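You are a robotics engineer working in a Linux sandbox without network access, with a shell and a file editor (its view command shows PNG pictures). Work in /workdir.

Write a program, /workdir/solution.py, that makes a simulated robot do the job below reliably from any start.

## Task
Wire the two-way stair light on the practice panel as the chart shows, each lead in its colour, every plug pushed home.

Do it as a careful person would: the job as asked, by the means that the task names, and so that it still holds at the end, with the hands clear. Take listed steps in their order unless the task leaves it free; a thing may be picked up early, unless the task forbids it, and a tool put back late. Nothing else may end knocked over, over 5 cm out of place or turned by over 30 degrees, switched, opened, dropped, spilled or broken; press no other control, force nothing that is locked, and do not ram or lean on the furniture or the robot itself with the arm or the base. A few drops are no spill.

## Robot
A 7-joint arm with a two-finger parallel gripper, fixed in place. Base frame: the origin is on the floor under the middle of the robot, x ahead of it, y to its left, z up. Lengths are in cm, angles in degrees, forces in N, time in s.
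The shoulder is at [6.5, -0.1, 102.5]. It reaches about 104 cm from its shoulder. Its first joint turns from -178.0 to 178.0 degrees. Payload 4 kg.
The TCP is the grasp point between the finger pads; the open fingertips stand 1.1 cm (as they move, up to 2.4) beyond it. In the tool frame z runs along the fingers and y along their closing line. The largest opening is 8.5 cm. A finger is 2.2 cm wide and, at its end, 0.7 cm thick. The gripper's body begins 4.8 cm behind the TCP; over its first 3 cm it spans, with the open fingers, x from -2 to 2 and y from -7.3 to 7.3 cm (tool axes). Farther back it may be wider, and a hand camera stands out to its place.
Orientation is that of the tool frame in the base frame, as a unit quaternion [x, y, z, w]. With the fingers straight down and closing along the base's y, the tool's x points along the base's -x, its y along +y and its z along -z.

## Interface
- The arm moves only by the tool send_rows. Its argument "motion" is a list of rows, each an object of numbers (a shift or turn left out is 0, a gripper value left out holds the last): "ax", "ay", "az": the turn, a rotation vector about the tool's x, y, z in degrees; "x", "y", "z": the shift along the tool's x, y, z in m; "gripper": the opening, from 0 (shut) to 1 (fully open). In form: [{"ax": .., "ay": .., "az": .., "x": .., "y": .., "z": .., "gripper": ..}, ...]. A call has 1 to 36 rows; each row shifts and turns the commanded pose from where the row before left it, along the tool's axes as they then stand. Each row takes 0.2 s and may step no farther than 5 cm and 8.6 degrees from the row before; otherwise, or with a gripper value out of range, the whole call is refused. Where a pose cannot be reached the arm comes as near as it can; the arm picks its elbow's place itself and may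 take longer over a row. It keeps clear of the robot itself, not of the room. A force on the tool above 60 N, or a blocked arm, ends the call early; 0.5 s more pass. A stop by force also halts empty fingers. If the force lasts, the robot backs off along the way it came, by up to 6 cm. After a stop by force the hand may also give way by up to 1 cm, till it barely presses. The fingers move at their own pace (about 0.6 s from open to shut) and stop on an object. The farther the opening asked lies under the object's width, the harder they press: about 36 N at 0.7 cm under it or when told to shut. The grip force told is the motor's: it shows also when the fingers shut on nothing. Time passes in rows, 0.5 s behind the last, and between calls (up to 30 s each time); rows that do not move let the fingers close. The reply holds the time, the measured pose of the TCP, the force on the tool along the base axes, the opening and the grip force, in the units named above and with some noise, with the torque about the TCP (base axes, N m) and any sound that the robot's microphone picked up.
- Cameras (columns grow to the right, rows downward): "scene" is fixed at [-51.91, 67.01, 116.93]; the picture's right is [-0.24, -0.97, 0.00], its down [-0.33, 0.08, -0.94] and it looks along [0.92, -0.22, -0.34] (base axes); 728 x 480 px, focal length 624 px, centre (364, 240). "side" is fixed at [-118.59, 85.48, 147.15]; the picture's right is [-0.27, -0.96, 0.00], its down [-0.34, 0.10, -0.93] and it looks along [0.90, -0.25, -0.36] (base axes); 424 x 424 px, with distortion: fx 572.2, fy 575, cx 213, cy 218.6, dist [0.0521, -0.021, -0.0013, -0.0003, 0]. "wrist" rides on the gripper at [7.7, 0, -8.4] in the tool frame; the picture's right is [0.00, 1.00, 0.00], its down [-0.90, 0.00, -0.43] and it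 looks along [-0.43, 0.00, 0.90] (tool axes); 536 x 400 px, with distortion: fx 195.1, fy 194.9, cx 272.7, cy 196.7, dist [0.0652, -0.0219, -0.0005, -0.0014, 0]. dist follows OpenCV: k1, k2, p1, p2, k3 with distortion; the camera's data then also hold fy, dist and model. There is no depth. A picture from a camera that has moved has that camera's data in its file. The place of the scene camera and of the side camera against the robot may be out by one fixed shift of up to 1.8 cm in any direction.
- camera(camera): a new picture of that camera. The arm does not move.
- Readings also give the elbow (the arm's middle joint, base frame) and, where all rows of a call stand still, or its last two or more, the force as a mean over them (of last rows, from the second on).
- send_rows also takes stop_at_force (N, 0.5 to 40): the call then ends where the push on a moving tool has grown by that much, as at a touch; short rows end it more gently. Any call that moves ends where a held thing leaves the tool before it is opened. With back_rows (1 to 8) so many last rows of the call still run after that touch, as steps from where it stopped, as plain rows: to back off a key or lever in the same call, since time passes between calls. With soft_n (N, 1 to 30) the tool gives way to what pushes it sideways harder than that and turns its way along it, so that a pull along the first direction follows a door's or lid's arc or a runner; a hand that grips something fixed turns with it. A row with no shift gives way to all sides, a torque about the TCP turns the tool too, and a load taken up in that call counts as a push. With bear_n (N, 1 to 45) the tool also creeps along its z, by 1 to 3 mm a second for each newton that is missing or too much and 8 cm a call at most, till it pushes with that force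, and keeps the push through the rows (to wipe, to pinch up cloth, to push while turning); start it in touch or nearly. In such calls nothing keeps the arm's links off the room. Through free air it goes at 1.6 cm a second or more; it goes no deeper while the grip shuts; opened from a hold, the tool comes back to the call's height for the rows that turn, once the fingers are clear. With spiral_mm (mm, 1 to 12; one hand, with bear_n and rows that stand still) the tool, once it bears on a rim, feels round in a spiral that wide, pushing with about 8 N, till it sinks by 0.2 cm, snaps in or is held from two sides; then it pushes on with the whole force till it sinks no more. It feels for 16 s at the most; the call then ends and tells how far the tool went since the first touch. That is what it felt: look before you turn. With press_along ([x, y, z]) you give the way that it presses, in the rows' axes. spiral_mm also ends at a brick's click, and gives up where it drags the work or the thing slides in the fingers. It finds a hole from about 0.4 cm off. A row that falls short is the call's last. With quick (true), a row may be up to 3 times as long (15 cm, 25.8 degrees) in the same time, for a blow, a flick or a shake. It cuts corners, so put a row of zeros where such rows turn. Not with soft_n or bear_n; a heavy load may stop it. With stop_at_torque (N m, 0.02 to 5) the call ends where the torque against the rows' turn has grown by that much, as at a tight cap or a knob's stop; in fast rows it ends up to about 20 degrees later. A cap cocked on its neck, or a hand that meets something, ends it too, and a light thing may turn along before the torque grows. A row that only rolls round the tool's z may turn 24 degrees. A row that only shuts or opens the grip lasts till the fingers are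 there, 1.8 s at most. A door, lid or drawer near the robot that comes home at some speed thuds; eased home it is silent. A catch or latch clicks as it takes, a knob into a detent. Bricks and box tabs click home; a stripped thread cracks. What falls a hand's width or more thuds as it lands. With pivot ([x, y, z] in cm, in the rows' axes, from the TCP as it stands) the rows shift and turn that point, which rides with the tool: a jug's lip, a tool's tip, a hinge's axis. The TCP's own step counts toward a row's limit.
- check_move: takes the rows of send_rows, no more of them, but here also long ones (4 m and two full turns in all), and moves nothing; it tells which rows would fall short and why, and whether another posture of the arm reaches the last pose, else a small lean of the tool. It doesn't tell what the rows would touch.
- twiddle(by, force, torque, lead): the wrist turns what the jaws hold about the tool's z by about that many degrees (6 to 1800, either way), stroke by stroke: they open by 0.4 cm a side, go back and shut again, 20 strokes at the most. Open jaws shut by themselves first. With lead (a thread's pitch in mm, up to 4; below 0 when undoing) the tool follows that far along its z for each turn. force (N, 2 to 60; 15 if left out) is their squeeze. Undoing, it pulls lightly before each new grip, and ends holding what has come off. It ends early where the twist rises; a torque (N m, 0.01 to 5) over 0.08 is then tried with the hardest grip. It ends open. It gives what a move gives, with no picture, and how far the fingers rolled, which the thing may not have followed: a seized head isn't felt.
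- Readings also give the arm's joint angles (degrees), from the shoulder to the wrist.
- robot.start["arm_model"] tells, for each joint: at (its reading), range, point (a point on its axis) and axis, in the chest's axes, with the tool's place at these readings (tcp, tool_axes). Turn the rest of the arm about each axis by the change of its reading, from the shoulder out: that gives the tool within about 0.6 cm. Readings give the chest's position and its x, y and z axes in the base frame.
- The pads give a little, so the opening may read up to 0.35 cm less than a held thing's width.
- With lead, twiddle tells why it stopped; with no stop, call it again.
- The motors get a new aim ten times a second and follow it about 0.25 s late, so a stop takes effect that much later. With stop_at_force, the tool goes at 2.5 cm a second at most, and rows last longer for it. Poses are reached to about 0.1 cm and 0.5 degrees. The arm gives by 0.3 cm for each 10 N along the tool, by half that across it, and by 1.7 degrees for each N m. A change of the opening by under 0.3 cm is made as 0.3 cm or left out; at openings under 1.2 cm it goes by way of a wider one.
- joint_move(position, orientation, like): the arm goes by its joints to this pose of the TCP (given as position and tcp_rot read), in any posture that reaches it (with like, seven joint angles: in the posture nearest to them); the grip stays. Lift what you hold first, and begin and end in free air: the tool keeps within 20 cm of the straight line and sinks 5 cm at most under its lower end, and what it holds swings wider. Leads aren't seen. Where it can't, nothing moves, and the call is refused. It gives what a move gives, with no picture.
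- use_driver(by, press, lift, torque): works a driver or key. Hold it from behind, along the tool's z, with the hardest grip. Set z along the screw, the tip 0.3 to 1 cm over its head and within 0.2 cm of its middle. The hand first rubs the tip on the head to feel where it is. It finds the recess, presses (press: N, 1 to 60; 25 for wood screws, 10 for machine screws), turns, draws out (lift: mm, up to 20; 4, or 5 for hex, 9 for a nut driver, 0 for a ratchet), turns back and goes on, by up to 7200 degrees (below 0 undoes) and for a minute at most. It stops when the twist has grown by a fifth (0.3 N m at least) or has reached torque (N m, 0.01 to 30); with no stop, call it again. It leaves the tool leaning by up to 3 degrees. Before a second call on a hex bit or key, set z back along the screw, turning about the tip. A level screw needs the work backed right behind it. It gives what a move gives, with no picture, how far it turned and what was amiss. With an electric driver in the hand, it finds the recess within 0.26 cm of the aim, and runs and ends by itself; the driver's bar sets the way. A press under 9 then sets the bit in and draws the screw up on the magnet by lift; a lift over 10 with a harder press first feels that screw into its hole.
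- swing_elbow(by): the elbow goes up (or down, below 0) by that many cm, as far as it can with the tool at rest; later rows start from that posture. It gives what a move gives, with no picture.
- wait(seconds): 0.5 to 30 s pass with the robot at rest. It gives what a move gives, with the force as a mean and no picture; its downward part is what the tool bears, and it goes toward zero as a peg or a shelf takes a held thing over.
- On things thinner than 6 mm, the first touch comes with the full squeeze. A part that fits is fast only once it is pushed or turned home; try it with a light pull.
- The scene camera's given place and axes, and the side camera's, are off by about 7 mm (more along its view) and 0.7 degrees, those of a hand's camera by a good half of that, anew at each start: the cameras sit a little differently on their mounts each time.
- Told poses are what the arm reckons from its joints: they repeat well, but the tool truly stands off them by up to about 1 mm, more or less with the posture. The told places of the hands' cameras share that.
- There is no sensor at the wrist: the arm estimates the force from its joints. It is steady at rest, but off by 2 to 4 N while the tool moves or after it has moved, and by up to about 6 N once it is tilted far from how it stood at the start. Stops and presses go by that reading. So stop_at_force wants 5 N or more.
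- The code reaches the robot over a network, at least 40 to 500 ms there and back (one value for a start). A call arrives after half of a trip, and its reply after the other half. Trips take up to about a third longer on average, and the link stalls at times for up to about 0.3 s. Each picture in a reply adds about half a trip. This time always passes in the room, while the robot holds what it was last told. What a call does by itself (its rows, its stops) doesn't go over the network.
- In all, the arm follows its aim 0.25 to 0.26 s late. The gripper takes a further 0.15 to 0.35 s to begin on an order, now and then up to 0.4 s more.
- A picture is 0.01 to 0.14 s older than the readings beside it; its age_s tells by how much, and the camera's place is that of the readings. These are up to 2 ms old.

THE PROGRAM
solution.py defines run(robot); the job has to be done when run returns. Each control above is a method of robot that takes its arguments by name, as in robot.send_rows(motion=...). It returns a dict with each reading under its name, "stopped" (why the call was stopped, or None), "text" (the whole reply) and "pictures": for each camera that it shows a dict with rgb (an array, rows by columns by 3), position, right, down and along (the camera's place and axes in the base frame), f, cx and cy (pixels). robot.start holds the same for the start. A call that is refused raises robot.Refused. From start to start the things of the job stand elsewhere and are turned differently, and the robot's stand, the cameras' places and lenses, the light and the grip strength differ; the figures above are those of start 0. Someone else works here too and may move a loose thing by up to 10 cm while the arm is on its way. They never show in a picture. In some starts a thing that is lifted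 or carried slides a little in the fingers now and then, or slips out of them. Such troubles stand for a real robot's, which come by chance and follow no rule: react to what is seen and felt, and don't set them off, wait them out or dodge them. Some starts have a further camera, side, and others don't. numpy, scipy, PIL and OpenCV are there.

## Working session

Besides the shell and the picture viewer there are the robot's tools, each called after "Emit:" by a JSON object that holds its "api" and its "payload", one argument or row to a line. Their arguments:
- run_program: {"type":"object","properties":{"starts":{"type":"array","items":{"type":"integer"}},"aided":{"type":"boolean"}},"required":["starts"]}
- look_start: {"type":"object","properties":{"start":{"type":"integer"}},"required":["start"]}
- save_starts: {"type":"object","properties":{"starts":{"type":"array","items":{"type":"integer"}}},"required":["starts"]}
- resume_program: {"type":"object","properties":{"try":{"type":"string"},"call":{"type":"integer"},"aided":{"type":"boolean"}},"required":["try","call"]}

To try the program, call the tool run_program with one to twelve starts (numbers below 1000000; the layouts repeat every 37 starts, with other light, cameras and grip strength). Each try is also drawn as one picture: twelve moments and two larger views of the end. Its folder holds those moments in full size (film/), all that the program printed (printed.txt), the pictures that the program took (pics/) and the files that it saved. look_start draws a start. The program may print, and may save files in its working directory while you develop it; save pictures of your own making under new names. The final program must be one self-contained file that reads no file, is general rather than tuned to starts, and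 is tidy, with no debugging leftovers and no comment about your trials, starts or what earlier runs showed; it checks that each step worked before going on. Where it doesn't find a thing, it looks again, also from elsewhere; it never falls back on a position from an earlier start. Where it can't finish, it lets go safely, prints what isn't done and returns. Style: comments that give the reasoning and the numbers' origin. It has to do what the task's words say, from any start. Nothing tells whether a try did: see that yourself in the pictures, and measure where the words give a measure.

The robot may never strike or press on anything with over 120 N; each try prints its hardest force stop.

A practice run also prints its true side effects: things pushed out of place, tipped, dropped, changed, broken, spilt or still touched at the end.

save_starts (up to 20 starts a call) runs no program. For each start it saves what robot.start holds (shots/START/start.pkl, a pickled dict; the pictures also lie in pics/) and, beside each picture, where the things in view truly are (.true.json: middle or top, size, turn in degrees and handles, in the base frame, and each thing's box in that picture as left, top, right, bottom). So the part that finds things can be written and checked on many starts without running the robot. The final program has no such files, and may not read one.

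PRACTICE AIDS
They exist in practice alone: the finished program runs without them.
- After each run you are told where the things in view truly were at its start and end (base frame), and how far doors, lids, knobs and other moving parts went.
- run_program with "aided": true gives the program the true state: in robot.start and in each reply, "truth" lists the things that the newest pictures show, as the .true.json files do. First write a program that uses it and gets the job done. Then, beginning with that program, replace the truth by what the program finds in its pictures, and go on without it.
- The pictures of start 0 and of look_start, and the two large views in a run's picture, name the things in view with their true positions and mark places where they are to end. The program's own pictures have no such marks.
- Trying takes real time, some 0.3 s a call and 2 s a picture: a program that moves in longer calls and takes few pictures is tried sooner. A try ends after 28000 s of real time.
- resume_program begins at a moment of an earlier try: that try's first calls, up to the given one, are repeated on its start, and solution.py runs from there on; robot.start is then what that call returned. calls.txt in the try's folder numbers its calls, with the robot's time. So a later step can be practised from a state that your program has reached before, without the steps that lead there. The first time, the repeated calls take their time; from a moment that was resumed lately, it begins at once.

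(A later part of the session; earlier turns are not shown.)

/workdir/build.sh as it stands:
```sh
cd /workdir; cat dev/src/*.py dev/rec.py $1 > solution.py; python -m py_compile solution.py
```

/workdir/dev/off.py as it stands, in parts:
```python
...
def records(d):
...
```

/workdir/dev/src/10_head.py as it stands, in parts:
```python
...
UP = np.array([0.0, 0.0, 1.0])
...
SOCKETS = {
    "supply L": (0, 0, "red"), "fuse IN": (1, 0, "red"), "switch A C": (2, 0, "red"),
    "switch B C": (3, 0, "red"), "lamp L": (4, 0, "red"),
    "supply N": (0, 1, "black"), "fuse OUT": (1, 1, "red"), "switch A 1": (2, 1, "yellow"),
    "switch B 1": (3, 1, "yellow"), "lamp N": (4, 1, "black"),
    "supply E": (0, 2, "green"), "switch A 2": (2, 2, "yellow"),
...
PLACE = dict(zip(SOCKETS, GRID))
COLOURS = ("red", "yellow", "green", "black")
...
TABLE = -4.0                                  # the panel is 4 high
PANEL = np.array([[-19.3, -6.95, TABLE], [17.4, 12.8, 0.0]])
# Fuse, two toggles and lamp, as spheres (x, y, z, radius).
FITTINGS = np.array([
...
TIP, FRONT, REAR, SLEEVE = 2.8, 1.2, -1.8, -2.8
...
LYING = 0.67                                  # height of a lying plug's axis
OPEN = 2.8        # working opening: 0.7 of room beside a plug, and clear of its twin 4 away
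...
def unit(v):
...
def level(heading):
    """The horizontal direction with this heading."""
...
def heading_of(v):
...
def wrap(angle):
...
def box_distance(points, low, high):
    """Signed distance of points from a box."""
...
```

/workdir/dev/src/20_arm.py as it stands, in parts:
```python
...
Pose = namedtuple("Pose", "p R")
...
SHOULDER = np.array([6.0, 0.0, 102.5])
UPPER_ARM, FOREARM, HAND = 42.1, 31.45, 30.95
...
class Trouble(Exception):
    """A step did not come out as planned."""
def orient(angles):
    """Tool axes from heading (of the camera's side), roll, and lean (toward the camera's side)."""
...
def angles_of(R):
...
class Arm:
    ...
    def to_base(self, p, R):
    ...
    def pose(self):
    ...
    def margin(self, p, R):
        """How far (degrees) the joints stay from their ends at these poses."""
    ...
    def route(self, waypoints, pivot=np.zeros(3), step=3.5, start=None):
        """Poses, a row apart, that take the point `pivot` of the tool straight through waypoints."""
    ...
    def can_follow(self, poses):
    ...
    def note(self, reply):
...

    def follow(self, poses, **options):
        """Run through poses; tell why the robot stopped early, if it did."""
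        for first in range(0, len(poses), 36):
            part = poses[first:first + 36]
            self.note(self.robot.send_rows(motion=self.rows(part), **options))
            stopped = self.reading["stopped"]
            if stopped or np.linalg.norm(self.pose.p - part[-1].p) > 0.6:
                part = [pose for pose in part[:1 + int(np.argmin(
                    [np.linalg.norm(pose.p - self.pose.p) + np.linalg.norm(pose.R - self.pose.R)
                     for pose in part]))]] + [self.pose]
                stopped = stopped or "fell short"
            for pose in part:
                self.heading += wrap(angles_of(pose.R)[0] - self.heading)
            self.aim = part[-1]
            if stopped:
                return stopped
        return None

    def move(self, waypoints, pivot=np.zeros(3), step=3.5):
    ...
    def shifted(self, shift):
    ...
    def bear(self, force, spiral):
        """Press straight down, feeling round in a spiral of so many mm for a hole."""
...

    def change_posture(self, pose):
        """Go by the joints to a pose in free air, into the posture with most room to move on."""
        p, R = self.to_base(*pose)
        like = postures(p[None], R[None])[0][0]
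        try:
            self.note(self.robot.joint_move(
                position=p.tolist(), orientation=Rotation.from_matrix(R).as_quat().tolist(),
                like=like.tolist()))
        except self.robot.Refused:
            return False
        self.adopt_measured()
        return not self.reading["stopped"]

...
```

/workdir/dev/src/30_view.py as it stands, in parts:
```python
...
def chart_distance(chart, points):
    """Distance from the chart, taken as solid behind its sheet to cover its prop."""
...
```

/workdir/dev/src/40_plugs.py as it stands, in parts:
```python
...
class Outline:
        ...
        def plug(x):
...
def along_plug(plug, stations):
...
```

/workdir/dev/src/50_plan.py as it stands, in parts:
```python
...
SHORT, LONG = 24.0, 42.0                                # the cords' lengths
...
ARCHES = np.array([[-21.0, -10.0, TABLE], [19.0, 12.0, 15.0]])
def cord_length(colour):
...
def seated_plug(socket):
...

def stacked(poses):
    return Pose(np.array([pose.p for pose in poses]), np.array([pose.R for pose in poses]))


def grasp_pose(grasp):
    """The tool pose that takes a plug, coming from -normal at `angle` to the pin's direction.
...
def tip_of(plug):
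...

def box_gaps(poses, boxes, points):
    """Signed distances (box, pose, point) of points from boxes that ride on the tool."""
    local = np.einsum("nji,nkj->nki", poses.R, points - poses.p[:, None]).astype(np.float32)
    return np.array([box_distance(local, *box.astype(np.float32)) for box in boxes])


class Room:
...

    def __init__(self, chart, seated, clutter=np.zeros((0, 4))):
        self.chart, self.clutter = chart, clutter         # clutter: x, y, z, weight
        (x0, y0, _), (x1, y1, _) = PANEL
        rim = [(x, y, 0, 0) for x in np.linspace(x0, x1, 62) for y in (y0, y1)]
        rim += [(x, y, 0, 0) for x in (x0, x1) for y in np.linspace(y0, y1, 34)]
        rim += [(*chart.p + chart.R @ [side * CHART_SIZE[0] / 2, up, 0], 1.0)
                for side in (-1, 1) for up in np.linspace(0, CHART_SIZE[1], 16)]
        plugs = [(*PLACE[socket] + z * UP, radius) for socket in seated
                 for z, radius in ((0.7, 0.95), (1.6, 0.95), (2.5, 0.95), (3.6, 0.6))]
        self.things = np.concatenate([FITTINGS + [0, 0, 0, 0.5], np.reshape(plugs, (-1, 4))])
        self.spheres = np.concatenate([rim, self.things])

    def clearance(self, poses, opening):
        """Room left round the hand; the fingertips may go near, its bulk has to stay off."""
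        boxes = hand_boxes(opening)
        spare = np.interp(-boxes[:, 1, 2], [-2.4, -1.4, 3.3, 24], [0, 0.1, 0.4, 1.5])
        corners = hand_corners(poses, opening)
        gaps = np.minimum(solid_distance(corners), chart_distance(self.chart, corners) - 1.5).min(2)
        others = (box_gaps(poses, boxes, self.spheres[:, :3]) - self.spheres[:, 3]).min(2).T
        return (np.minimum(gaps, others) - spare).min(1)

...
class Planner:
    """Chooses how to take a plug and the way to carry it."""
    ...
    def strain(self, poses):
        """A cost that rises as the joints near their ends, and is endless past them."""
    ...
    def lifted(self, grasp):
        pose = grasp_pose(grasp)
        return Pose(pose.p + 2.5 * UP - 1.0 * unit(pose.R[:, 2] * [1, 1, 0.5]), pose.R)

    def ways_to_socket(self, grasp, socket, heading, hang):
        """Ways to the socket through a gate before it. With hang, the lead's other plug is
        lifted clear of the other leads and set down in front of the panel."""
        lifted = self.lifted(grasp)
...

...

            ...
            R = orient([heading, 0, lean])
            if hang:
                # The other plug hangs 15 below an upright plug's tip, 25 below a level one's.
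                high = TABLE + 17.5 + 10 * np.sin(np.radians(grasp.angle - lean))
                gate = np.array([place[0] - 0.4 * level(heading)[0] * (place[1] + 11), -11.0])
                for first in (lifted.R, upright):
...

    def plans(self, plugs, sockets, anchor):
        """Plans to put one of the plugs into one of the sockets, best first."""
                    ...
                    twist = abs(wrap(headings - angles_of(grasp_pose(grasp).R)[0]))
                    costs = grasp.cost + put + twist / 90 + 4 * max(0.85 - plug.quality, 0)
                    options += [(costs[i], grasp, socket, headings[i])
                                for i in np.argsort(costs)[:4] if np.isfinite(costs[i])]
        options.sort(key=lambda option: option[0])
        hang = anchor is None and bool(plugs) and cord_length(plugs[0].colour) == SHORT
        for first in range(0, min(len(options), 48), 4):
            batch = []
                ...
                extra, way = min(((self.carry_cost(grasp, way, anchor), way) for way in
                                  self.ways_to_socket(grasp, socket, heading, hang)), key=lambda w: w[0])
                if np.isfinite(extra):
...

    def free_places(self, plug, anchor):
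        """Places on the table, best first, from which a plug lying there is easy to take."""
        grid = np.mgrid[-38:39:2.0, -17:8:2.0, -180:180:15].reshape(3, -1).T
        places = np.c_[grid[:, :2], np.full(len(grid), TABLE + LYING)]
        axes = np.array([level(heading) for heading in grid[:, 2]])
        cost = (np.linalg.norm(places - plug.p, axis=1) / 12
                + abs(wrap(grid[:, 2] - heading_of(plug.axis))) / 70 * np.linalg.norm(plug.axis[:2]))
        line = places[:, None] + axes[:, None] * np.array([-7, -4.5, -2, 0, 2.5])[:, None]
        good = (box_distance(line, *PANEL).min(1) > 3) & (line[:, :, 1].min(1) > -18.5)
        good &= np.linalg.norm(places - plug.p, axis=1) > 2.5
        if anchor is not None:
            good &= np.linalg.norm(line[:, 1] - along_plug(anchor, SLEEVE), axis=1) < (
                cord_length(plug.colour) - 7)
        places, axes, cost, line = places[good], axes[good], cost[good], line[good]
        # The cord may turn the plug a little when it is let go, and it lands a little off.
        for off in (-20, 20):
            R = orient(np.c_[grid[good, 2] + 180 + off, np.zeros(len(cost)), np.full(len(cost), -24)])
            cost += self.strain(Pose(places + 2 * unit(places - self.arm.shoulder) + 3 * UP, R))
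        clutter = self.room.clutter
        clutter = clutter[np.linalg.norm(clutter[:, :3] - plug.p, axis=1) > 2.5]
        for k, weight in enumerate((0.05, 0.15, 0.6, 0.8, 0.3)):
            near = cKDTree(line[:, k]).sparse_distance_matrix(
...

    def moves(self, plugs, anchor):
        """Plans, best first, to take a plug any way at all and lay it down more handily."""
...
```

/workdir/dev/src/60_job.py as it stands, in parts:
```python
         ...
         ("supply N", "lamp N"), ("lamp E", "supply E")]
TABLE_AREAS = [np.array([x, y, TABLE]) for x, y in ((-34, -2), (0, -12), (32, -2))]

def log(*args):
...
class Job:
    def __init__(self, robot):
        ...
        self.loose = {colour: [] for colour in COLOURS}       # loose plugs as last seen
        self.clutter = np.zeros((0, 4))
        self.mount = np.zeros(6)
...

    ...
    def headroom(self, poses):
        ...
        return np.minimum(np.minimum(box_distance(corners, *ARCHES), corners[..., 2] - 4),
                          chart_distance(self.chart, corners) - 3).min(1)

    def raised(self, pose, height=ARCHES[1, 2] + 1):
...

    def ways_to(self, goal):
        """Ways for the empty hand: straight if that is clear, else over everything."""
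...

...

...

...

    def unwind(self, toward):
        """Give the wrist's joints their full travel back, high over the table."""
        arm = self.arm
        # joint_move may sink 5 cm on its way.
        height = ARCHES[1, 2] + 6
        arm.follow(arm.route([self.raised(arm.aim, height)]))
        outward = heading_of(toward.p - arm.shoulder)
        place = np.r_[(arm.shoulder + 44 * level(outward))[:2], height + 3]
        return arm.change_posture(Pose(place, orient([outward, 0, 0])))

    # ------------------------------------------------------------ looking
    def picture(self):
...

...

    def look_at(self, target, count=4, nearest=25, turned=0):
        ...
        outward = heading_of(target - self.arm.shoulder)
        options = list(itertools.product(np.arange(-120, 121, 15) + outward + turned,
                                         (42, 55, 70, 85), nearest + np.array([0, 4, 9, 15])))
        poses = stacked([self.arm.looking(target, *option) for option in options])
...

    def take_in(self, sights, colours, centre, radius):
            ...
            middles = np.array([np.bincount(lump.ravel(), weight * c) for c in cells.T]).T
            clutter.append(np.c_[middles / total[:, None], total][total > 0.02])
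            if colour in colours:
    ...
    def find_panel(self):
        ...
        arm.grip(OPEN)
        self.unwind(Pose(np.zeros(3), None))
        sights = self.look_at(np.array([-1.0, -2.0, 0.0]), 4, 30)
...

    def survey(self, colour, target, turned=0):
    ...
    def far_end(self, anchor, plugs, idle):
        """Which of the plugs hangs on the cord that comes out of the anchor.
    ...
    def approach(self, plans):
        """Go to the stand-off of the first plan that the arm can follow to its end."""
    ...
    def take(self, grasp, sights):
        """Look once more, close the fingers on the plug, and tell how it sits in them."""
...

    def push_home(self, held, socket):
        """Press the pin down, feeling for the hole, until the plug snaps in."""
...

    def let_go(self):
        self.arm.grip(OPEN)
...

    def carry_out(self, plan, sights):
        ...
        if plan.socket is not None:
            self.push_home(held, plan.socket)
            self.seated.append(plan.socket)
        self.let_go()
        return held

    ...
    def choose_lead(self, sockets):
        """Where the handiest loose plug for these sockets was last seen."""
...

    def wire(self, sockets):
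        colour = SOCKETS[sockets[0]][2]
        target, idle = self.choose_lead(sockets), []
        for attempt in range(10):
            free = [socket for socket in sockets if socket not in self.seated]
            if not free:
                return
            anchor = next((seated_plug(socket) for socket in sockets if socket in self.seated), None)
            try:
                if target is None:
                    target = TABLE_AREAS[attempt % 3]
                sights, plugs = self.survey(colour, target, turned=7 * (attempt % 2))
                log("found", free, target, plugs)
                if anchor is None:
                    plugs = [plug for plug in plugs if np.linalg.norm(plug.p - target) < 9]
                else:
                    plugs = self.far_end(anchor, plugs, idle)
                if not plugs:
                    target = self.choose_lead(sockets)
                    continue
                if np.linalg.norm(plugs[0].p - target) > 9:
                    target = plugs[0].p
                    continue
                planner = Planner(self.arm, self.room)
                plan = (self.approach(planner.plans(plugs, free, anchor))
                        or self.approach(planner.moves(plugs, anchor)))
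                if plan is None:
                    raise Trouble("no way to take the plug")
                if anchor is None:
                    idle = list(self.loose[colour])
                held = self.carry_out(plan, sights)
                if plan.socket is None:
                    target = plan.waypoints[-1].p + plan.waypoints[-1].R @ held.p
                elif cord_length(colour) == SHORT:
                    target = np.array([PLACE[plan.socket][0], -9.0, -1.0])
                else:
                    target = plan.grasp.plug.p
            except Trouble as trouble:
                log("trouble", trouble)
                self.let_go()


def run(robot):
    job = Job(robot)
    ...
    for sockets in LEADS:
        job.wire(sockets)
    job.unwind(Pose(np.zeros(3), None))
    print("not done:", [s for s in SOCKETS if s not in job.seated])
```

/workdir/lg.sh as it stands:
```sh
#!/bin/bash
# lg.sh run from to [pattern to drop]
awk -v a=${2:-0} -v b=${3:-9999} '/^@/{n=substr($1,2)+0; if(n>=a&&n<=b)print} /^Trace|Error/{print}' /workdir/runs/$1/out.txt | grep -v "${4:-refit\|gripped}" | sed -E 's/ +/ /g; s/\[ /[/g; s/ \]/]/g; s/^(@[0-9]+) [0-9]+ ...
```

```bash
cd /workdir; raw(){ awk -v a=$2 -v b=$3 '/^  #/{n=substr($1,2)+0; if(n>=a&&n<=b)print}' runs/$1/out.txt | sed -E 's/ +/ /g' | cut -c1-${4:-230}; }; raw 009_start20 268 274; raw 009_start20 302 306;  raw 009_start20 321 324 300; ./lg.sh 009_start20 780 810 xx; raw 009_start20 802 805;  ./lg.sh 009_start9 476 580 refit; cd dev; python - <<'EOF'
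from off import *
R=records('009_start20')
for n in (61,62,271,272): print(n,R[n][2]['text'].replace('\n',' ; ')[:700])
EOF
```

```text
 #268 send_ 3 {'stop_at_force': 10} t 497.5 p [69.29, 24.8, 80.7] F [-0.2, -0.6, -0.6] w 2.76 q [15, 64, -18, 45, 17, 71, 3] 
 #269 send_ 1 t 498.9 p [69.29, 24.8, 80.72] F [-0.1, -0.6, -0.4] w 1.35 q [15, 64, -18, 45, 17, 71, 3] 
 #270 send_ 17 t 502.9 p [75.3, 24.45, 82.38] F [1.7, 0.0, 1.2] w 1.35 q [-29, 96, -77, 62, 9, 39, 92] 
 #271 send_ 10 {'bear_n': 24} t 509.3 p [75.29, 24.26, 80.46] F [1.3, 1.0, 3.2] w 1.35 q [-29, 99, -77, 60, 9, 41, 94] the tool went since the first touch: [0.0, -0.06, -0.76] stopped in row 10: it sank and bears again, or is held
 #272 send_ 10 {'bear_n': 40} t 517.9 p [75.3, 24.25, 80.41] F [-0.1, 0.7, 4.7] w 1.32 q [-28, 99, -78, 59, 8, 42, 96] the tool went since the first touch: [0.01, -0.01, -0.04] stopped in row 10: it sank and bears again, or is hel
 #273 send_ 1 t 519.1 p [75.35, 24.3, 80.32] F [0.9, 1.3, 1.5] w 2.76 q [-28, 99, -78, 59, 8, 42, 96] 
 #274 send_ 4 t 520.5 p [73.8, 18.25, 82.05] F [1.7, 1.0, 2.4] w 2.76 q [-35, 97, -77, 62, 8, 46, 96] 
 #302 send_ 2 t 564.1 p [73.47, 24.14, 81.11] F [-0.4, -0.5, 0.4] w 2.76 q [-3, 60, -20, 102, 29, -38, 5] 
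 #303 send_ 4 {'stop_at_force': 10} t 565.6 p [74.59, 24.94, 80.5] F [0.0, -0.5, 0.0] w 2.76 q [-2, 62, -20, 100, 28, -37, 5] 
 #304 send_ 1 t 566.8 p [74.6, 24.9, 80.51] F [0.5, -0.7, 0.1] w 1.35 q [-2, 62, -19, 100, 28, -38, 5] 
 #305 send_ 7 t 568.8 p [74.67, 25.09, 82.71] F [-0.1, -0.1, 0.0] w 1.29 q [-1, 59, -19, 101, 25, -38, 7] 
 #306 send_ 10 {'bear_n': 24} t 586.2 p [74.15, 25.62, 82.17] F [-2.6, -3.4, 7.2] w 1.29 q [0, 60, -18, 102, 23, -40, 8] the tool went since the first touch: [-0.48, 0.58, -0.05] 
 #321 send_ 5 t 612.6 p [74.87, 10.37, 101.22] F [1.4, 0.2, 1.0] w 2.76 q [-23, 72, -58, 28, -4, 89, 87] 
 #322 joint 0 t 617.7 p [47.52, 14.39, 102.08] F [-0.2, -1.3, -0.9] w 2.76 q [18, 19, -2, 88, 0, 73, 0] 
 #323 send_ 1 t 618.6 p [47.54, 14.41, 102.04] F [-0.2, -1.3, -1.0] w 2.76 q [18, 19, -2, 88, 0, 73, 0] 
 #324 joint 0 t 619.5 p [47.54, 14.41, 102.05] F [-0.3, -1.4, -1.0] w 2.76 q [18, 19, -2, 88, 0, 73, 0] 
@781 pushed 24 [-0.02 0.57 -1.62] heard: snap
@795 found [lamp E | supply E] [23.23 -10.32 -3.33] [g[26.7 -12.1 -3.3][-0.39 -0.92 0] q0.91 | g[20.6 -9.7 -3.3][-0.59 -0.8 0] q0.90]
@795 plan c7.6 g[20.6 -9.7 -3.3][-0.59 -0.8 0] q0.90 a80 d0.5 m0 pick[53 0 -10] -> lamp E [14.8 -6.3 4.2] [90 0 80] n5
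@798 refit [-0.01 -0.03 0] 0.08
@801 gripped 1.29 g[20.6 -9.8 -3.3][-0.6 -0.8 0] q0.90
@803 pushed 24 [0.02 0.01 -1.18] 
@804 pushed 40 [0.01 0.49 -1.89] heard: snap
 #802 send_ 18 t 1548.0 p [68.39, 18.42, 82.09] F [1.4, -0.4, -0.8] w 1.29 q [21, 73, 36, 110, 36, -100, -28] 
 #803 send_ 10 {'bear_n': 24} t 1552.1 p [68.22, 18.29, 80.17] F [1.2, 0.5, 1.9] w 1.29 q [18, 78, 33, 107, 34, -104, -25] the tool went since the first touch: [-0.11, -0.12, -0.8] stopped in row 10: it sank and bears again, or is
 #804 send_ 10 {'bear_n': 40} t 1561.0 p [68.34, 18.34, 79.21] F [-0.4, -1.7, -1.1] w 1.29 q [15, 82, 28, 103, 33, -108, -21] the tool went since the first touch: [0.12, 0.06, -0.96] heard: snap stopped in row 10: the force on the
 #805 send_ 1 t 1562.2 p [68.41, 18.36, 79.27] F [2.3, -1.4, 2.7] w 2.76 q [15, 83, 28, 102, 33, -109, -21] 
@476 found [switch A 2 | switch B 2] [3.85 -12.59 -3.34] [y[3.8 -12.6 -3.3][-0.99 -0.15 0] q0.85 | y[4.3 -16.5 -3.3][-0.99 -0.15 0] q0.86]
@476 plan c32.3 y[3.8 -12.6 -3.3][-0.99 -0.15 0] q0.85 a64 d0.5 m0 pick[8 0 -26] -> switch A 2 [-1.9 -5.3 4.8] [30 0 64] n7
@486 gripped 1.29 y[3.8 -12.6 -3.3][-0.99 -0.15 0] q0.85
@488 pushed 24 [0.02 0 -1.05] 
@489 pushed 40 [0.04 0.01 -1.22] 
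@489 trouble the plug did not go home
@504 found [switch A 2 | switch B 2] [3.85 -12.59 -3.34] [y[6.3 -7.9 -0.3][0.1 0.12 0.99] q0.94 | y[0 -4.1 1.2][-0.01 0.05 -1] q0.75]
@504 plan c4.1 y[6.3 -7.9 -0.3][0.1 0.12 0.99] q0.94 a135 d0.5 m0 pick[-83 -7 -39] -> None [7.4 -13 -1.1] [180 0 45] n4
@510 gripped 1.40 y[6.3 -7.9 -0.3][0.1 0.12 0.99] q0.94
@526 found [switch A 2 | switch B 2] [6.07 -13 -3.05] [y[8.6 -9.5 -3.3][0.63 0.78 0] q0.91 | y[0.1 -4.2 1.2][-0.01 0.01 -1] q0.72]
@526 plan c12.4 y[8.6 -9.5 -3.3][0.63 0.78 0] q0.91 a64 d0.5 m0 pick[-129 0 -26] -> switch B 2 [9 -5.6 4.8] [140 0 64] n7
@540 gripped 1.33 y[8.6 -9.5 -3.3][0.62 0.78 0] q0.91
@542 pushed 24 [-0.33 0.25 -1.89] heard: snap
@552 trouble in row 26: the arm was blocked (arm near the robot's body)
@575 found [switch A 2] [7.4 -9 -1] [y[10.6 -7.9 -3.3][-0.97 -0.24 -0] q0.83]
@575 trouble no way to take the plug
61 t: 114.7 ; position: [52.49, 46.59, 80.6] ; tcp_rot: [0.792, 0.022, 0.609, -0.016] ; contact_force: [1.2, -0.1, -0.6] ; mean force: [-0.18, -0.82, 7.46] ; moment: [-0.13, 0.03, 0.03] ; grip_width: 1.29 ; grip_force: 43.7 ; joint angles: [63.2, 68.2, -9.9, 95.4, 112.7, 76.6, -160.4] ; elbow: [24.08, 34.6, 118.23] ; joints allow a turn about the tool's z of: [50.0, -340.0] ; the tool went since the first touch: [-0.14, 0.03, -0.75] ; chest position: [0.0, 0.0, 102.48] ; chest axes: [[1.0, 0.0, 0.0], [0.0, 1.0, 0.0], [0.0, 0.0, 1.0]] ; stopped in row 10: it sank and bears again, or is held from two sides; the commanded pose is now the measured one
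62 t: 123.5 ; position: [52.55, 46.66, 79.45] ; tcp_rot: [0.73, 0.003, 0.683, -0.004] ; contact_force: [-2.2, -0.7, 1.9] ; mean force: [-0.79, -0.61, 13.21] ; moment: [0.03, 0.11, -0.03] ; grip_width: 1.29 ; grip_force: 44.2 ; joint angles: [67.5, 77.4, -5.7, 88.2, 111.5, 86.0, -164.5] ; elbow: [22.2, 37.7, 111.71] ; joints allow a turn about the tool's z of: [10.0, -340.0] ; the tool went since the first touch: [0.06, 0.08, -1.16] ; chest position: [-0.01, -0.01, 102.48] ; chest axes: [[1.0, 0.0, 0.0001], [0.0, 1.0, 0.0001], [-0.0001, -0.0001, 1.0]] ; heard: snap ; stopped in row 10: it sank and bears again, or is held from two sides; the commanded pose is now the measured one
271 t: 509.3 ; position: [75.29, 24.26, 80.46] ; tcp_rot: [0.634, 0.489, 0.474, -0.366] ; contact_force: [1.3, 1.0, 3.2] ; mean force: [0.53, -0.17, 11.63] ; moment: [-0.62, 0.43, -0.11] ; grip_width: 1.35 ; grip_force: 44.2 ; joint angles: [-28.7, 98.6, -77.3, 60.3, 8.9, 40.8, 94.5] ; elbow: [42.12, -20.9, 96.78] ; joints allow a turn about the tool's z of: [310.0, -100.0] ; the tool went since the first touch: [0.0, -0.06, -0.76] ; chest position: [0.0, 0.0, 102.48] ; chest axes: [[1.0, 0.0, 0.0], [0.0, 1.0, 0.0], [0.0, 0.0, 1.0]] ; stopped in row 10: it sank and bears again, or is held from two sides; the commanded pose is now the measured one
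272 t: 517.9 ; position: [75.3, 24.25, 80.41] ; tcp_rot: [0.627, 0.489, 0.479, -0.372] ; contact_force: [-0.1, 0.7, 4.7] ; mean force: [-0.7, 0.27, 11.21] ; moment: [-0.3, 0.42, -0.1] ; grip_width: 1.32 ; grip_force: 43.9 ; joint angles: [-28.5, 99.4, -77.8, 59.2, 8.4, 42.2, 95.8] ; elbow: [42.1, -20.8, 96.19] ; joints allow a turn about the tool's z of: [310.0, -100.0] ; the tool went since the first touch: [0.01, -0.01, -0.04] ; chest position: [-0.01, 0.0, 102.48] ; chest axes: [[1.0, 0.0, 0.0001], [0.0, 1.0, 0.0], [-0.0001, 0.0, 1.0]] ; stopped in row 10: it sank and bears again, or is held from two sides; the commanded pose is now the measured one
```

```bash
cd /workdir/dev; cat > ed.py <<'EOF'
class Ed:
    def __init__(s,f): s.f='/workdir/dev/src/'+f; s.s=open(s.f).read()
    def __enter__(s): return s
    def __exit__(s,t,*a):
        if t is None: open(s.f,'w').write(s.s)
    def rep(s,a,b):
        assert s.s.count(a)==1,(s.s.count(a),a); s.s=s.s.replace(a,b)
    def span(s,a,b,new):
        assert s.s.count(a)==1,(s.s.count(a),a); i=s.s.index(a); j=s.s.index(b,i+1) if b else len(s.s); s.s=s.s[:i]+new+s.s[j:]
EOF
python - <<'EOF'
from ed import Ed
with Ed('10_head.py') as e:
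    e.rep("# Fuse, two toggles","# The panel is screwed to the middle of a bench 120 wide, with a wall at its right end.\nBENCH_FRONT, WALL = -21.0, 60.0\n# Fuse, two toggles")
with Ed('20_arm.py') as e:
    e.rep('''    def change_posture(''','''    def lift_elbow(self):
        """Left to itself the elbow droops sideways, toward the room and the joints' ends."""
        p, R = self.to_base(*self.pose)
        reach = p - HAND * R[:, 2] - SHOULDER
        arm = self.reading["elbow"] - SHOULDER
        along = unit(reach) * (arm @ unit(reach))
        highest = along[2] + np.linalg.norm(arm - along) * np.linalg.norm(unit(reach)[:2])
        if highest - arm[2] > 5:
            self.note(self.robot.swing_elbow(by=float(min(highest - arm[2] - 1, 25))))

    @property
    def wound_up(self):
        joints = self.reading["joint angles"]
        return joints[1] < 0 or abs(joints[2]) > 110 or abs(joints[4]) > 150

    def change_posture(''')
with Ed('50_plan.py') as e:
    e.rep('''def box_gaps(''','''def surroundings_distance(chart, points):
    """Distance from the chart and the wall, less what their places may be off by."""
    return np.minimum(chart_distance(chart, points) - 1.5, WALL - 4 - points[..., 0])


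def box_gaps(''')
    e.rep("chart_distance(self.chart, corners) - 1.5).min(2)","surroundings_distance(self.chart, corners)).min(2)")
    e.rep('''        pose = grasp_pose(grasp)
        return Pose(pose.p + 2.5 * UP''','''        pose = grasp_pose(grasp)
        if socket_of(grasp.plug):
            return Pose(pose.p + 3.0 * UP, pose.R)
        return Pose(pose.p + 2.5 * UP''')
    e.rep('''def stacked(''','''def socket_of(plug):
    """The socket that the plug's pin stands in, if any."""
    for socket in SOCKETS:
        if np.linalg.norm(plug.p - seated_plug(socket).p) < 1.1 and plug.axis[2] < -0.9:
            return socket
    return None


def stacked(''')
    e.rep("def ways_to_socket(self, grasp, socket, heading, hang):","def ways_to_socket(self, grasp, socket, heading, landing):")
    e.rep('''With hang, the lead's other plug is
        lifted clear of the other leads and set down in front of the panel."""''','''With a landing (its y), the lead's other
        plug is lifted clear of the other leads and set down there, in front of the panel."""''')
    e.rep("            if hang:\n","            if landing is not None:\n")
    e.rep("gate = np.array([place[0] - 0.4 * level(heading)[0] * (place[1] + 11), -11.0])","gate = np.array([place[0], landing])")
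    e.rep("def plans(self, plugs, sockets, anchor):","def plans(self, plugs, sockets, anchor, landing):")
    e.rep('''                    costs = grasp.cost + put + twist / 90 + 4 * max(0.85 - plug.quality, 0)
''','''                    costs = grasp.cost + put + twist / 90 + 4 * max(0.85 - plug.quality, 0)
                    if landing is not None:
                        # The other plug comes down 4 to one side; that must not be off the panel.
                        side = self.cord_side(grasp) * np.sin(np.radians(headings))
                        costs += 4 * (abs(PLACE[socket][0] + 4 * side) > 15)
''')
    e.rep('''        hang = anchor is None and bool(plugs) and cord_length(plugs[0].colour) == SHORT
''','')
    e.rep("socket, heading, hang)), key","socket, heading, landing)), key")
    e.rep('''    def plans(self''','''    def cord_side(self, grasp):
        """To which side of the hand the cord bends back: 1 for the right, -1 for the left."""
        cord = self.room.clutter[self.room.clutter[:, 4] == COLOURS.index(grasp.plug.colour)]
        local = (cord[:, :3] - along_plug(grasp.plug, -8.0))
        weight = cord[:, 3] * np.exp(-np.sum(local ** 2, 1) / 40)
        return np.sign(weight @ (local @ -grasp_pose(grasp).R[:, 1]) * -1)

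    def plans(self''')
    e.rep("clutter=np.zeros((0, 4))):\n        self.chart, self.clutter = chart, clutter         # clutter: x, y, z, weight","clutter):\n        self.chart, self.clutter = chart, clutter         # clutter: x, y, z, weight, colour")
    e.rep("np.sign(weight @ (local @ -grasp_pose(grasp).R[:, 1]) * -1)","np.sign(weight @ local @ grasp_pose(grasp).R[:, 1])")
    e.span("    def free_places(","        clutter = self.room.clutter\n        clutter = clutter[np.linalg.norm(clutter[:, :3] - plug.p",'''    def free_places(self, plug, anchor):
        """Places on the table, best first, from which a plug left there is easy to take."""
        grid = np.mgrid[-38:39:2.0, -17:8:2.0, -180:180:15].reshape(3, -1).T
        # On a short, tethered cord a plug does not lie flat: the cord holds its rear up.
        tilt = 30 if anchor is not None and cord_length(plug.colour) == SHORT else 0
        axes = orient(np.c_[grid[:, 2], 0 * grid[:, 2], 0 * grid[:, 2] + 90 - tilt])[:, :, 2]
        places = np.c_[grid[:, :2], np.full(len(grid), TABLE + max(LYING, 0.1 - TIP * axes[0, 2]))]
        cost = (np.linalg.norm(places - plug.p, axis=1) / 12
                + abs(wrap(grid[:, 2] - heading_of(plug.axis))) / 70 * np.linalg.norm(plug.axis[:2]))
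        line = places[:, None] + axes[:, None] * np.array([-7, -4.5, -2, 0, 2.5])[:, None]
        good = np.all(box_distance(line, *PANEL) > ([0, 0.6, 2.5, 4, 5] if tilt else 3), 1)
        good &= (line[:, :, 1].min(1) > BENCH_FRONT + 2.5) & (np.linalg.norm(places - plug.p, axis=1) > 2.5)
        if anchor is not None:
            good &= np.linalg.norm(line[:, 1] - along_plug(anchor, SLEEVE), axis=1) < (
                cord_length(plug.colour) - 8)
        places, axes, cost, line = places[good], axes[good], cost[good], line[good]
        # The cord may turn the plug a little when it is let go, and it lands a little off.
        for off in (-20, 20):
            R = orient(np.c_[grid[good, 2] + 180 + off, 0 * cost, 0 * cost + tilt - 24])
            cost += self.strain(Pose(places + 2 * unit(places - self.arm.shoulder) + 3 * UP, R))
''')
with Ed('60_job.py') as e:
    e.rep("self.clutter = np.zeros((0, 4))","self.clutter = np.zeros((0, 5))")
    e.rep("np.c_[middles / total[:, None], total][total > 0.02])","np.c_[middles / total[:, None], total, 0 * total + COLOURS.index(colour)][total > 0.02])")
    e.rep("chart_distance(self.chart, corners) - 3).min(1)","surroundings_distance(self.chart, corners) - 2).min(1)")
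    e.span("    def ways_to(self","    def unwind(",'''    def above(self, pose):
        """Poses over the arches, within reach, from which to come down on a pose."""
        heading, _, lean = angles_of(pose.R)
        inward = unit((self.arm.shoulder - pose.p) * [1, 1, 0])
        eased = orient([heading, 0, np.clip(lean, 5, 25)])
        options = [self.raised(Pose(pose.p + shift * inward, R))
                   for shift in (0, 5, 10, 16, -6) for R in (pose.R, eased)]
        return [option for option in options if self.arm.margin(*option)[0] > 3][:2]

    def ways_to(self, goal):
        """Ways for the empty hand: straight if that is clear, else over everything."""
        arm, room = self.arm, self.room
        ways = [[goal]] if self.headroom(stacked(arm.route([goal]))).min() > 0 else []
        ends = list(itertools.product(self.above(arm.aim), self.above(goal)))
        ways += [[up, down, goal] for up, down in ends]
        ways += [[up, self.home((up.p + down.p) / 2), down, goal] for up, down in ends]
        for way in ways:
            poses = stacked(arm.route(way, step=4.5))
            if (arm.margin(*poses)[1:].min(initial=9) > 0
                    and room.clearance(poses, OPEN)[1:].min(initial=9) > 0.1):
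                yield way

    def travel(self, goal, onward=()):
        """Take the empty hand to goal, if from there it can also go on through `onward`."""
        arm = self.arm
        if self.headroom(stacked([arm.aim]))[0] > 0:
            arm.lift_elbow()
        for afresh in (arm.wound_up, True):
            if afresh and not self.unwind(goal.p):
                return False
            for way in itertools.islice(self.ways_to(goal), 3):
                if arm.can_follow(arm.route(way, step=4.5) + list(onward)):
                    arm.move(way, step=4.5)
                    return True
            if afresh or not self.above(goal):
                return False

    def home(self, toward):
        """A pose high up at easy reach; joint_move may sink 5 cm from it and still be clear."""
        outward = heading_of(toward - self.arm.shoulder)
        place = np.r_[(self.arm.shoulder + 44 * level(outward))[:2], ARCHES[1, 2] + 9]
        return Pose(place, orient([outward, 0, 0]))

''')
    e.span("    def unwind(","    # ------------------------------------------------------------ looking",'''    def unwind(self, toward):
        """Give the joints their full travel back, high over the table."""
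        arm = self.arm
        for up in self.above(arm.aim)[:1]:
            arm.follow(arm.route([up]))
        arm.follow(arm.route([self.raised(arm.aim, ARCHES[1, 2] + 6)]))
        return arm.change_posture(self.home(toward))

''')
    e.s=e.s.replace("unwind(Pose(np.zeros(3), None))","unwind(np.zeros(3))")
    e.rep("np.arange(-120, 121, 15) + outward + turned,\n                                         (42, 55, 70, 85)","np.arange(-105, 106, 15) + outward + turned,\n                                         (45, 57, 70, 85)")
    e.span("    def push_home(","    def let_go(",'''    def tip_over(self, held, socket):
        return self.arm.pose.p + self.arm.pose.R @ tip_of(held) - PLACE[socket]

    def find_hole(self, held, socket):
        """Lower the pin into the socket; if it meets the rim, feel round for the hole."""
        arm = self.arm
        down = arm.shifted(-(self.tip_over(held, socket)[2] + 0.9) * UP)
        stopped = arm.follow(arm.route([down], step=0.15), stop_at_force=8)
        log("lowered", self.tip_over(held, socket), stopped)
        if stopped and self.tip_over(held, socket)[2] > -0.7:
            arm.bear(10, 7)
            log("spiral", self.tip_over(held, socket), arm.reading["stopped"])
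            if not arm.reading["stopped"]:
                raise Trouble("the pin does not find the hole")

    def push_home(self, held, socket):
        """Press on in steps until the plug snaps in.

        The catch sits 0.45 short of home and takes up to 45 N. The arm gives 0.015 cm per newton
        across the tool and twice that along it, so the aim has to lead by as much.
        """
        arm = self.arm
        along = arm.aim.R[:, 2]
        per_newton = -0.015 * (UP + along * along[2])
        step = -max(self.tip_over(held, socket)[2] + 1.15, 0) * UP + 22 * per_newton
        for _ in range(6):
            if "snap" in arm.heard:
                break
            stopped = arm.follow(arm.route([arm.shifted(step)], step=0.15), pressing=True)
            force, depth = arm.reading["contact_force"][2], -self.tip_over(held, socket)[2]
            log("pushed", force, self.tip_over(held, socket), arm.heard)
            if stopped or force > 46 or depth > 2.2:
                break
            step = min(12, 52 - force) * per_newton
        arm.move([Pose(arm.pose.p - arm.reading["contact_force"][2] * 0 * UP, arm.aim.R)])
        return "snap" in arm.heard

    def insert(self, held, socket):
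        self.arm.heard = ""
        self.find_hole(held, socket)
        if not self.push_home(held, socket):
            raise Trouble("the plug did not snap home")
        self.seated.append(socket)

''')
    e.rep("Pose(arm.pose.p - arm.reading[\"contact_force\"][2] * 0 * UP, arm.aim.R)","Pose(arm.pose.p, arm.aim.R)")
    e.rep('''            self.push_home(held, plan.socket)
            self.seated.append(plan.socket)
''','''            self.insert(held, plan.socket)
''')
    e.span("    def wire(self","def run(",'''    def wire(self, sockets):
        colour = SOCKETS[sockets[0]][2]
        short = cord_length(colour) == SHORT
        target, idle, landings = self.choose_lead(sockets), [], itertools.cycle(LANDINGS)
        for attempt in range(12):
            free = [socket for socket in sockets if socket not in self.seated]
            if not free:
                return True
            anchor = next((seated_plug(socket) for socket in sockets if socket in self.seated), None)
            try:
                if target is None:
                    target = TABLE_AREAS[attempt % 3]
                sights, plugs = self.survey(colour, target, turned=7 * (attempt % 2))
                log("found", free, target, plugs)
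                standing = [plug for plug in plugs if socket_of(plug) in free]
                if standing:
                    plugs = standing[:1]
                elif anchor is None:
                    plugs = [plug for plug in plugs if np.linalg.norm(plug.p - target) < 9]
                else:
                    plugs = self.far_end(anchor, plugs, idle)
                if not plugs:
                    target = self.choose_lead(sockets)
                    continue
                if np.linalg.norm(plugs[0].p - target) > 10:
                    target = plugs[0].p
                    continue
                planner = Planner(self.arm, self.room)
                landing = next(landings) if short and anchor is None else None
                plan = (self.approach(planner.plans(plugs, free, anchor, landing))
                        or self.approach(planner.moves(plugs, anchor)))
                if plan is None and anchor is not None:
                    # The loose end lies where the fingers cannot get at it: begin the lead anew.
                    self.seated.remove(socket_of(anchor))
                    plan = self.approach(Planner(self.arm, self.room).plans(
                        [anchor], sockets, None, next(landings)))
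                    if plan is None:
                        self.seated.append(socket_of(anchor))
                if plan is None:
                    raise Trouble("no way to take the plug")
                if anchor is None:
                    idle = list(self.loose[colour])
                held = self.carry_out(plan, sights)
                if plan.socket is None:
                    target = plan.waypoints[-1].p + plan.waypoints[-1].R @ held.p
                elif short:
                    target = PLACE[plan.socket] + [0, -5.5, 0]
                else:
                    target = plan.grasp.plug.p
            except Trouble as trouble:
                log("trouble", trouble)
                self.let_go()
        return all(socket in self.seated for socket in sockets)


''')
    e.rep("        job.wire(sockets)\n","        if not job.wire(sockets):\n            break\n")
    e.rep("TABLE_AREAS =","LANDINGS = (-12.0, -15.0, -9.0)\nTABLE_AREAS =")
with Ed('20_arm.py') as e:
    e.rep("def follow(self, poses, **options):","def follow(self, poses, pressing=False, **options):")
    e.rep("if stopped or np.linalg.norm(self.pose.p - part[-1].p) > 0.6:","if stopped or np.linalg.norm(self.pose.p - part[-1].p) > (1.5 if pressing else 0.6):")
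EOF
cat > e6.py <<'EOF'
LEADS=[LEADS[0],LEADS[3],LEADS[4]]
def carry(self,held,waypoints):
    if len(waypoints)<7: return self.arm.move(waypoints,tip_of(held),2.5)
    for i,w in enumerate(waypoints):
        self.arm.move([w],tip_of(held),2.5)
        if i>=1: self.robot.camera(camera='scene'); log('wp',w.p+w.R@tip_of(held),angles_of(w.R))
Job.carry=carry
EOF
sh ../build.sh dev/e6.py
```

```text
(no output)
```

Emit:
{"api": "run_program", "payload": {
  "starts": [14,20,6]
}}

```text
start 14: the program ran to its end; ended at 1069 s after 595 calls; force stops 0; side effects: none; picture: runs/010_start14/film.png
truly, at the start (base frame, cm): red patch lead middle [32.1, 61.5, 74.3]; red patch plug middle [23.4, 59.7, 74.6], turned -65.0 degrees; red patch plug middle [25.1, 56.1, 74.6], turned -65.0 degrees; red patch lead middle [19.8, 54.0, 74.3]; red patch plug middle [13.1, 50.4, 74.6], turned -67.0 degrees; red patch plug middle [14.6, 46.7, 74.6], turned -67.0 degrees; red patch lead middle [80.2, 13.6, 74.3]; red patch plug middle [71.6, 11.7, 74.6], turned -64.0 degrees; red patch plug middle [73.3, 8.1, 74.6], turned -64.0 degrees; yellow patch lead middle [28.1, 37.4, 74.3]; yellow patch plug middle [31.8, 29.9, 74.6], turned 40.0 degrees; yellow patch plug middle [34.8, 32.5, 74.6], turned 40.0 degrees; yellow patch lead middle [47.4, 14.6, 74.3]; yellow patch plug middle [43.3, 21.8, 74.6], turned -137.0 degrees; yellow patch plug middle [40.4, 19.1, 74.6], turned -137.0 degrees; black patch lead middle [27.8, 48.7, 74.3]
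truly, at the end (base frame, cm): red patch lead middle [45.8, 46.0, 86.1]; red patch plug middle [40.6, 46.7, 79.2], turned -85.0 degrees; red patch plug middle [45.8, 41.4, 79.3], turned -38.0 degrees; red patch lead middle [19.8, 54.0, 74.3]; red patch plug middle [13.1, 50.4, 74.6], turned -67.0 degrees; red patch plug middle [14.6, 46.7, 74.6], turned -67.0 degrees; red patch lead middle [80.2, 13.6, 74.3]; red patch plug middle [71.6, 11.7, 74.6], turned -64.0 degrees; red patch plug middle [73.3, 8.1, 74.6], turned -64.0 degrees; yellow patch lead middle [47.5, 28.6, 86.4]; yellow patch plug middle [45.1, 30.3, 79.2], turned 7.0 degrees; yellow patch plug middle [50.3, 25.0, 79.6], turned 26.0 degrees; yellow patch lead middle [51.5, 30.7, 86.8]; yellow patch plug middle [53.3, 28.0, 79.2], turned -124.0 degrees; yellow patch plug middle [48.1, 33.2, 79.3], turned -105.0 degrees; black patch lead middle [28.0, 48.5, 74.3]
not done: ['switch A C', 'switch B C', 'lamp L', 'supply N', 'fuse OUT', 'lamp N', 'supply E', 'switch B 2', 'lamp E']

start 20: the program ran to its end; ended at 1173 s after 675 calls; force stops 0; side effects: none; picture: runs/010_start20/film.png
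truly, at the start (base frame, cm): red patch lead middle [41.9, 58.1, 74.3]; red patch plug middle [33.5, 55.5, 74.6], turned -60.0 degrees; red patch plug middle [35.5, 52.0, 74.6], turned -60.0 degrees; red patch lead middle [27.6, 59.2, 74.3]; red patch plug middle [21.0, 53.3, 74.6], turned -35.0 degrees; red patch plug middle [24.3, 51.0, 74.6], turned -35.0 degrees; red patch lead middle [90.7, 16.7, 74.3]; red patch plug middle [85.1, 9.8, 74.6], turned -26.0 degrees; red patch plug middle [88.7, 8.1, 74.6], turned -26.0 degrees; yellow patch lead middle [42.0, 36.6, 74.3]; yellow patch plug middle [45.0, 28.8, 74.6], turned 36.0 degrees; yellow patch plug middle [48.2, 31.2, 74.6], turned 36.0 degrees; yellow patch lead middle [66.4, 9.0, 74.3]; yellow patch plug middle [63.6, 16.8, 74.6], turned -146.0 degrees; yellow patch plug middle [60.3, 14.6, 74.6], turned -146.0 degrees; black patch lead middle [46.2, 53.0, 74.3]
truly, at the end (base frame, cm): red patch lead middle [59.3, 42.9, 81.5]; red patch plug middle [54.7, 46.7, 79.2], turned -164.0 degrees; red patch plug middle [60.0, 41.4, 79.3], turned -94.0 degrees; red patch lead middle [27.6, 59.2, 74.3]; red patch plug middle [21.0, 53.3, 74.6], turned -35.0 degrees; red patch plug middle [24.3, 51.0, 74.6], turned -35.0 degrees; red patch lead middle [90.7, 16.7, 74.3]; red patch plug middle [85.1, 9.8, 74.6], turned -26.0 degrees; red patch plug middle [88.7, 8.1, 74.6], turned -26.0 degrees; yellow patch lead middle [55.6, 27.4, 76.4]; yellow patch plug middle [52.3, 23.7, 74.7], turned 8.0 degrees; yellow patch plug middle [51.2, 26.6, 75.3], turned 172.0 degrees; yellow patch lead middle [66.6, 32.1, 85.6]; yellow patch plug middle [67.5, 28.0, 79.3], turned -88.0 degrees; yellow patch plug middle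 [62.2, 33.2, 79.3], turned -47.0 degrees; black patch lead middle [46.2, 52.9, 74.3]
not done: ['switch A C', 'switch B C', 'lamp L', 'supply N', 'fuse OUT', 'lamp N', 'supply E', 'switch A 2', 'switch B 2', 'lamp E']

start 6: the program ran to its end; ended at 1425 s after 693 calls; force stops 0; side effects: none; picture: runs/010_start6/film.png
truly, at the start (base frame, cm): red patch lead middle [53.1, 25.0, 74.3]; red patch plug middle [46.3, 30.7, 74.6], turned -117.0 degrees; red patch plug middle [44.5, 27.1, 74.6], turned -117.0 degrees; red patch lead middle [44.8, 39.8, 74.3]; red patch plug middle [36.0, 38.9, 74.6], turned -71.0 degrees; red patch plug middle [37.3, 35.1, 74.6], turned -71.0 degrees; red patch lead middle [51.8, -38.8, 74.3]; red patch plug middle [42.9, -39.1, 74.6], turned -70.0 degrees; red patch plug middle [44.2, -42.9, 74.6], turned -70.0 degrees; yellow patch lead middle [37.3, 9.2, 74.3]; yellow patch plug middle [35.9, 1.0, 74.6], turned 4.0 degrees; yellow patch plug middle [39.9, 1.3, 74.6], turned 4.0 degrees; yellow patch lead middle [43.0, -18.7, 74.3]; yellow patch plug middle [41.2, -10.4, 74.6], turned -145.0 degrees; yellow patch plug middle [37.9, -12.7, 74.6], turned -145.0 degrees; black patch lead middle [61.1, 18.2, 74.3]
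truly, at the end (base frame, cm): red patch lead middle [59.1, 5.1, 86.3]; red patch plug middle [56.7, 1.9, 79.2], turned -122.0 degrees; red patch plug middle [56.7, 9.3, 79.3], turned -76.0 degrees; red patch lead middle [52.4, 12.4, 78.9]; red patch plug middle [42.4, 10.2, 75.7], turned -48.0 degrees; red patch plug middle [54.2, 2.4, 78.9], turned -19.0 degrees; red patch lead middle [51.8, -38.8, 74.3]; red patch plug middle [42.9, -39.1, 74.6], turned -70.0 degrees; red patch plug middle [44.2, -42.9, 74.6], turned -70.0 degrees; yellow patch lead middle [37.3, 9.2, 74.3]; yellow patch plug middle [35.9, 1.0, 74.6], turned 4.0 degrees; yellow patch plug middle [39.9, 1.3, 74.6], turned 4.0 degrees; yellow patch lead middle [55.3, -7.2, 82.9]; yellow patch plug middle [52.5, -5.5, 79.4], turned 143.0 degrees; yellow patch plug middle [52.5, -12.9, 79.7], turned 32.0 degrees; black patch lead middle [61.1, 18.2, 74.3]
not done: ['switch A C', 'switch B C', 'lamp L', 'supply N', 'fuse OUT', 'switch B 1', 'lamp N', 'supply E', 'switch A 2', 'switch B 2', 'lamp E']
```

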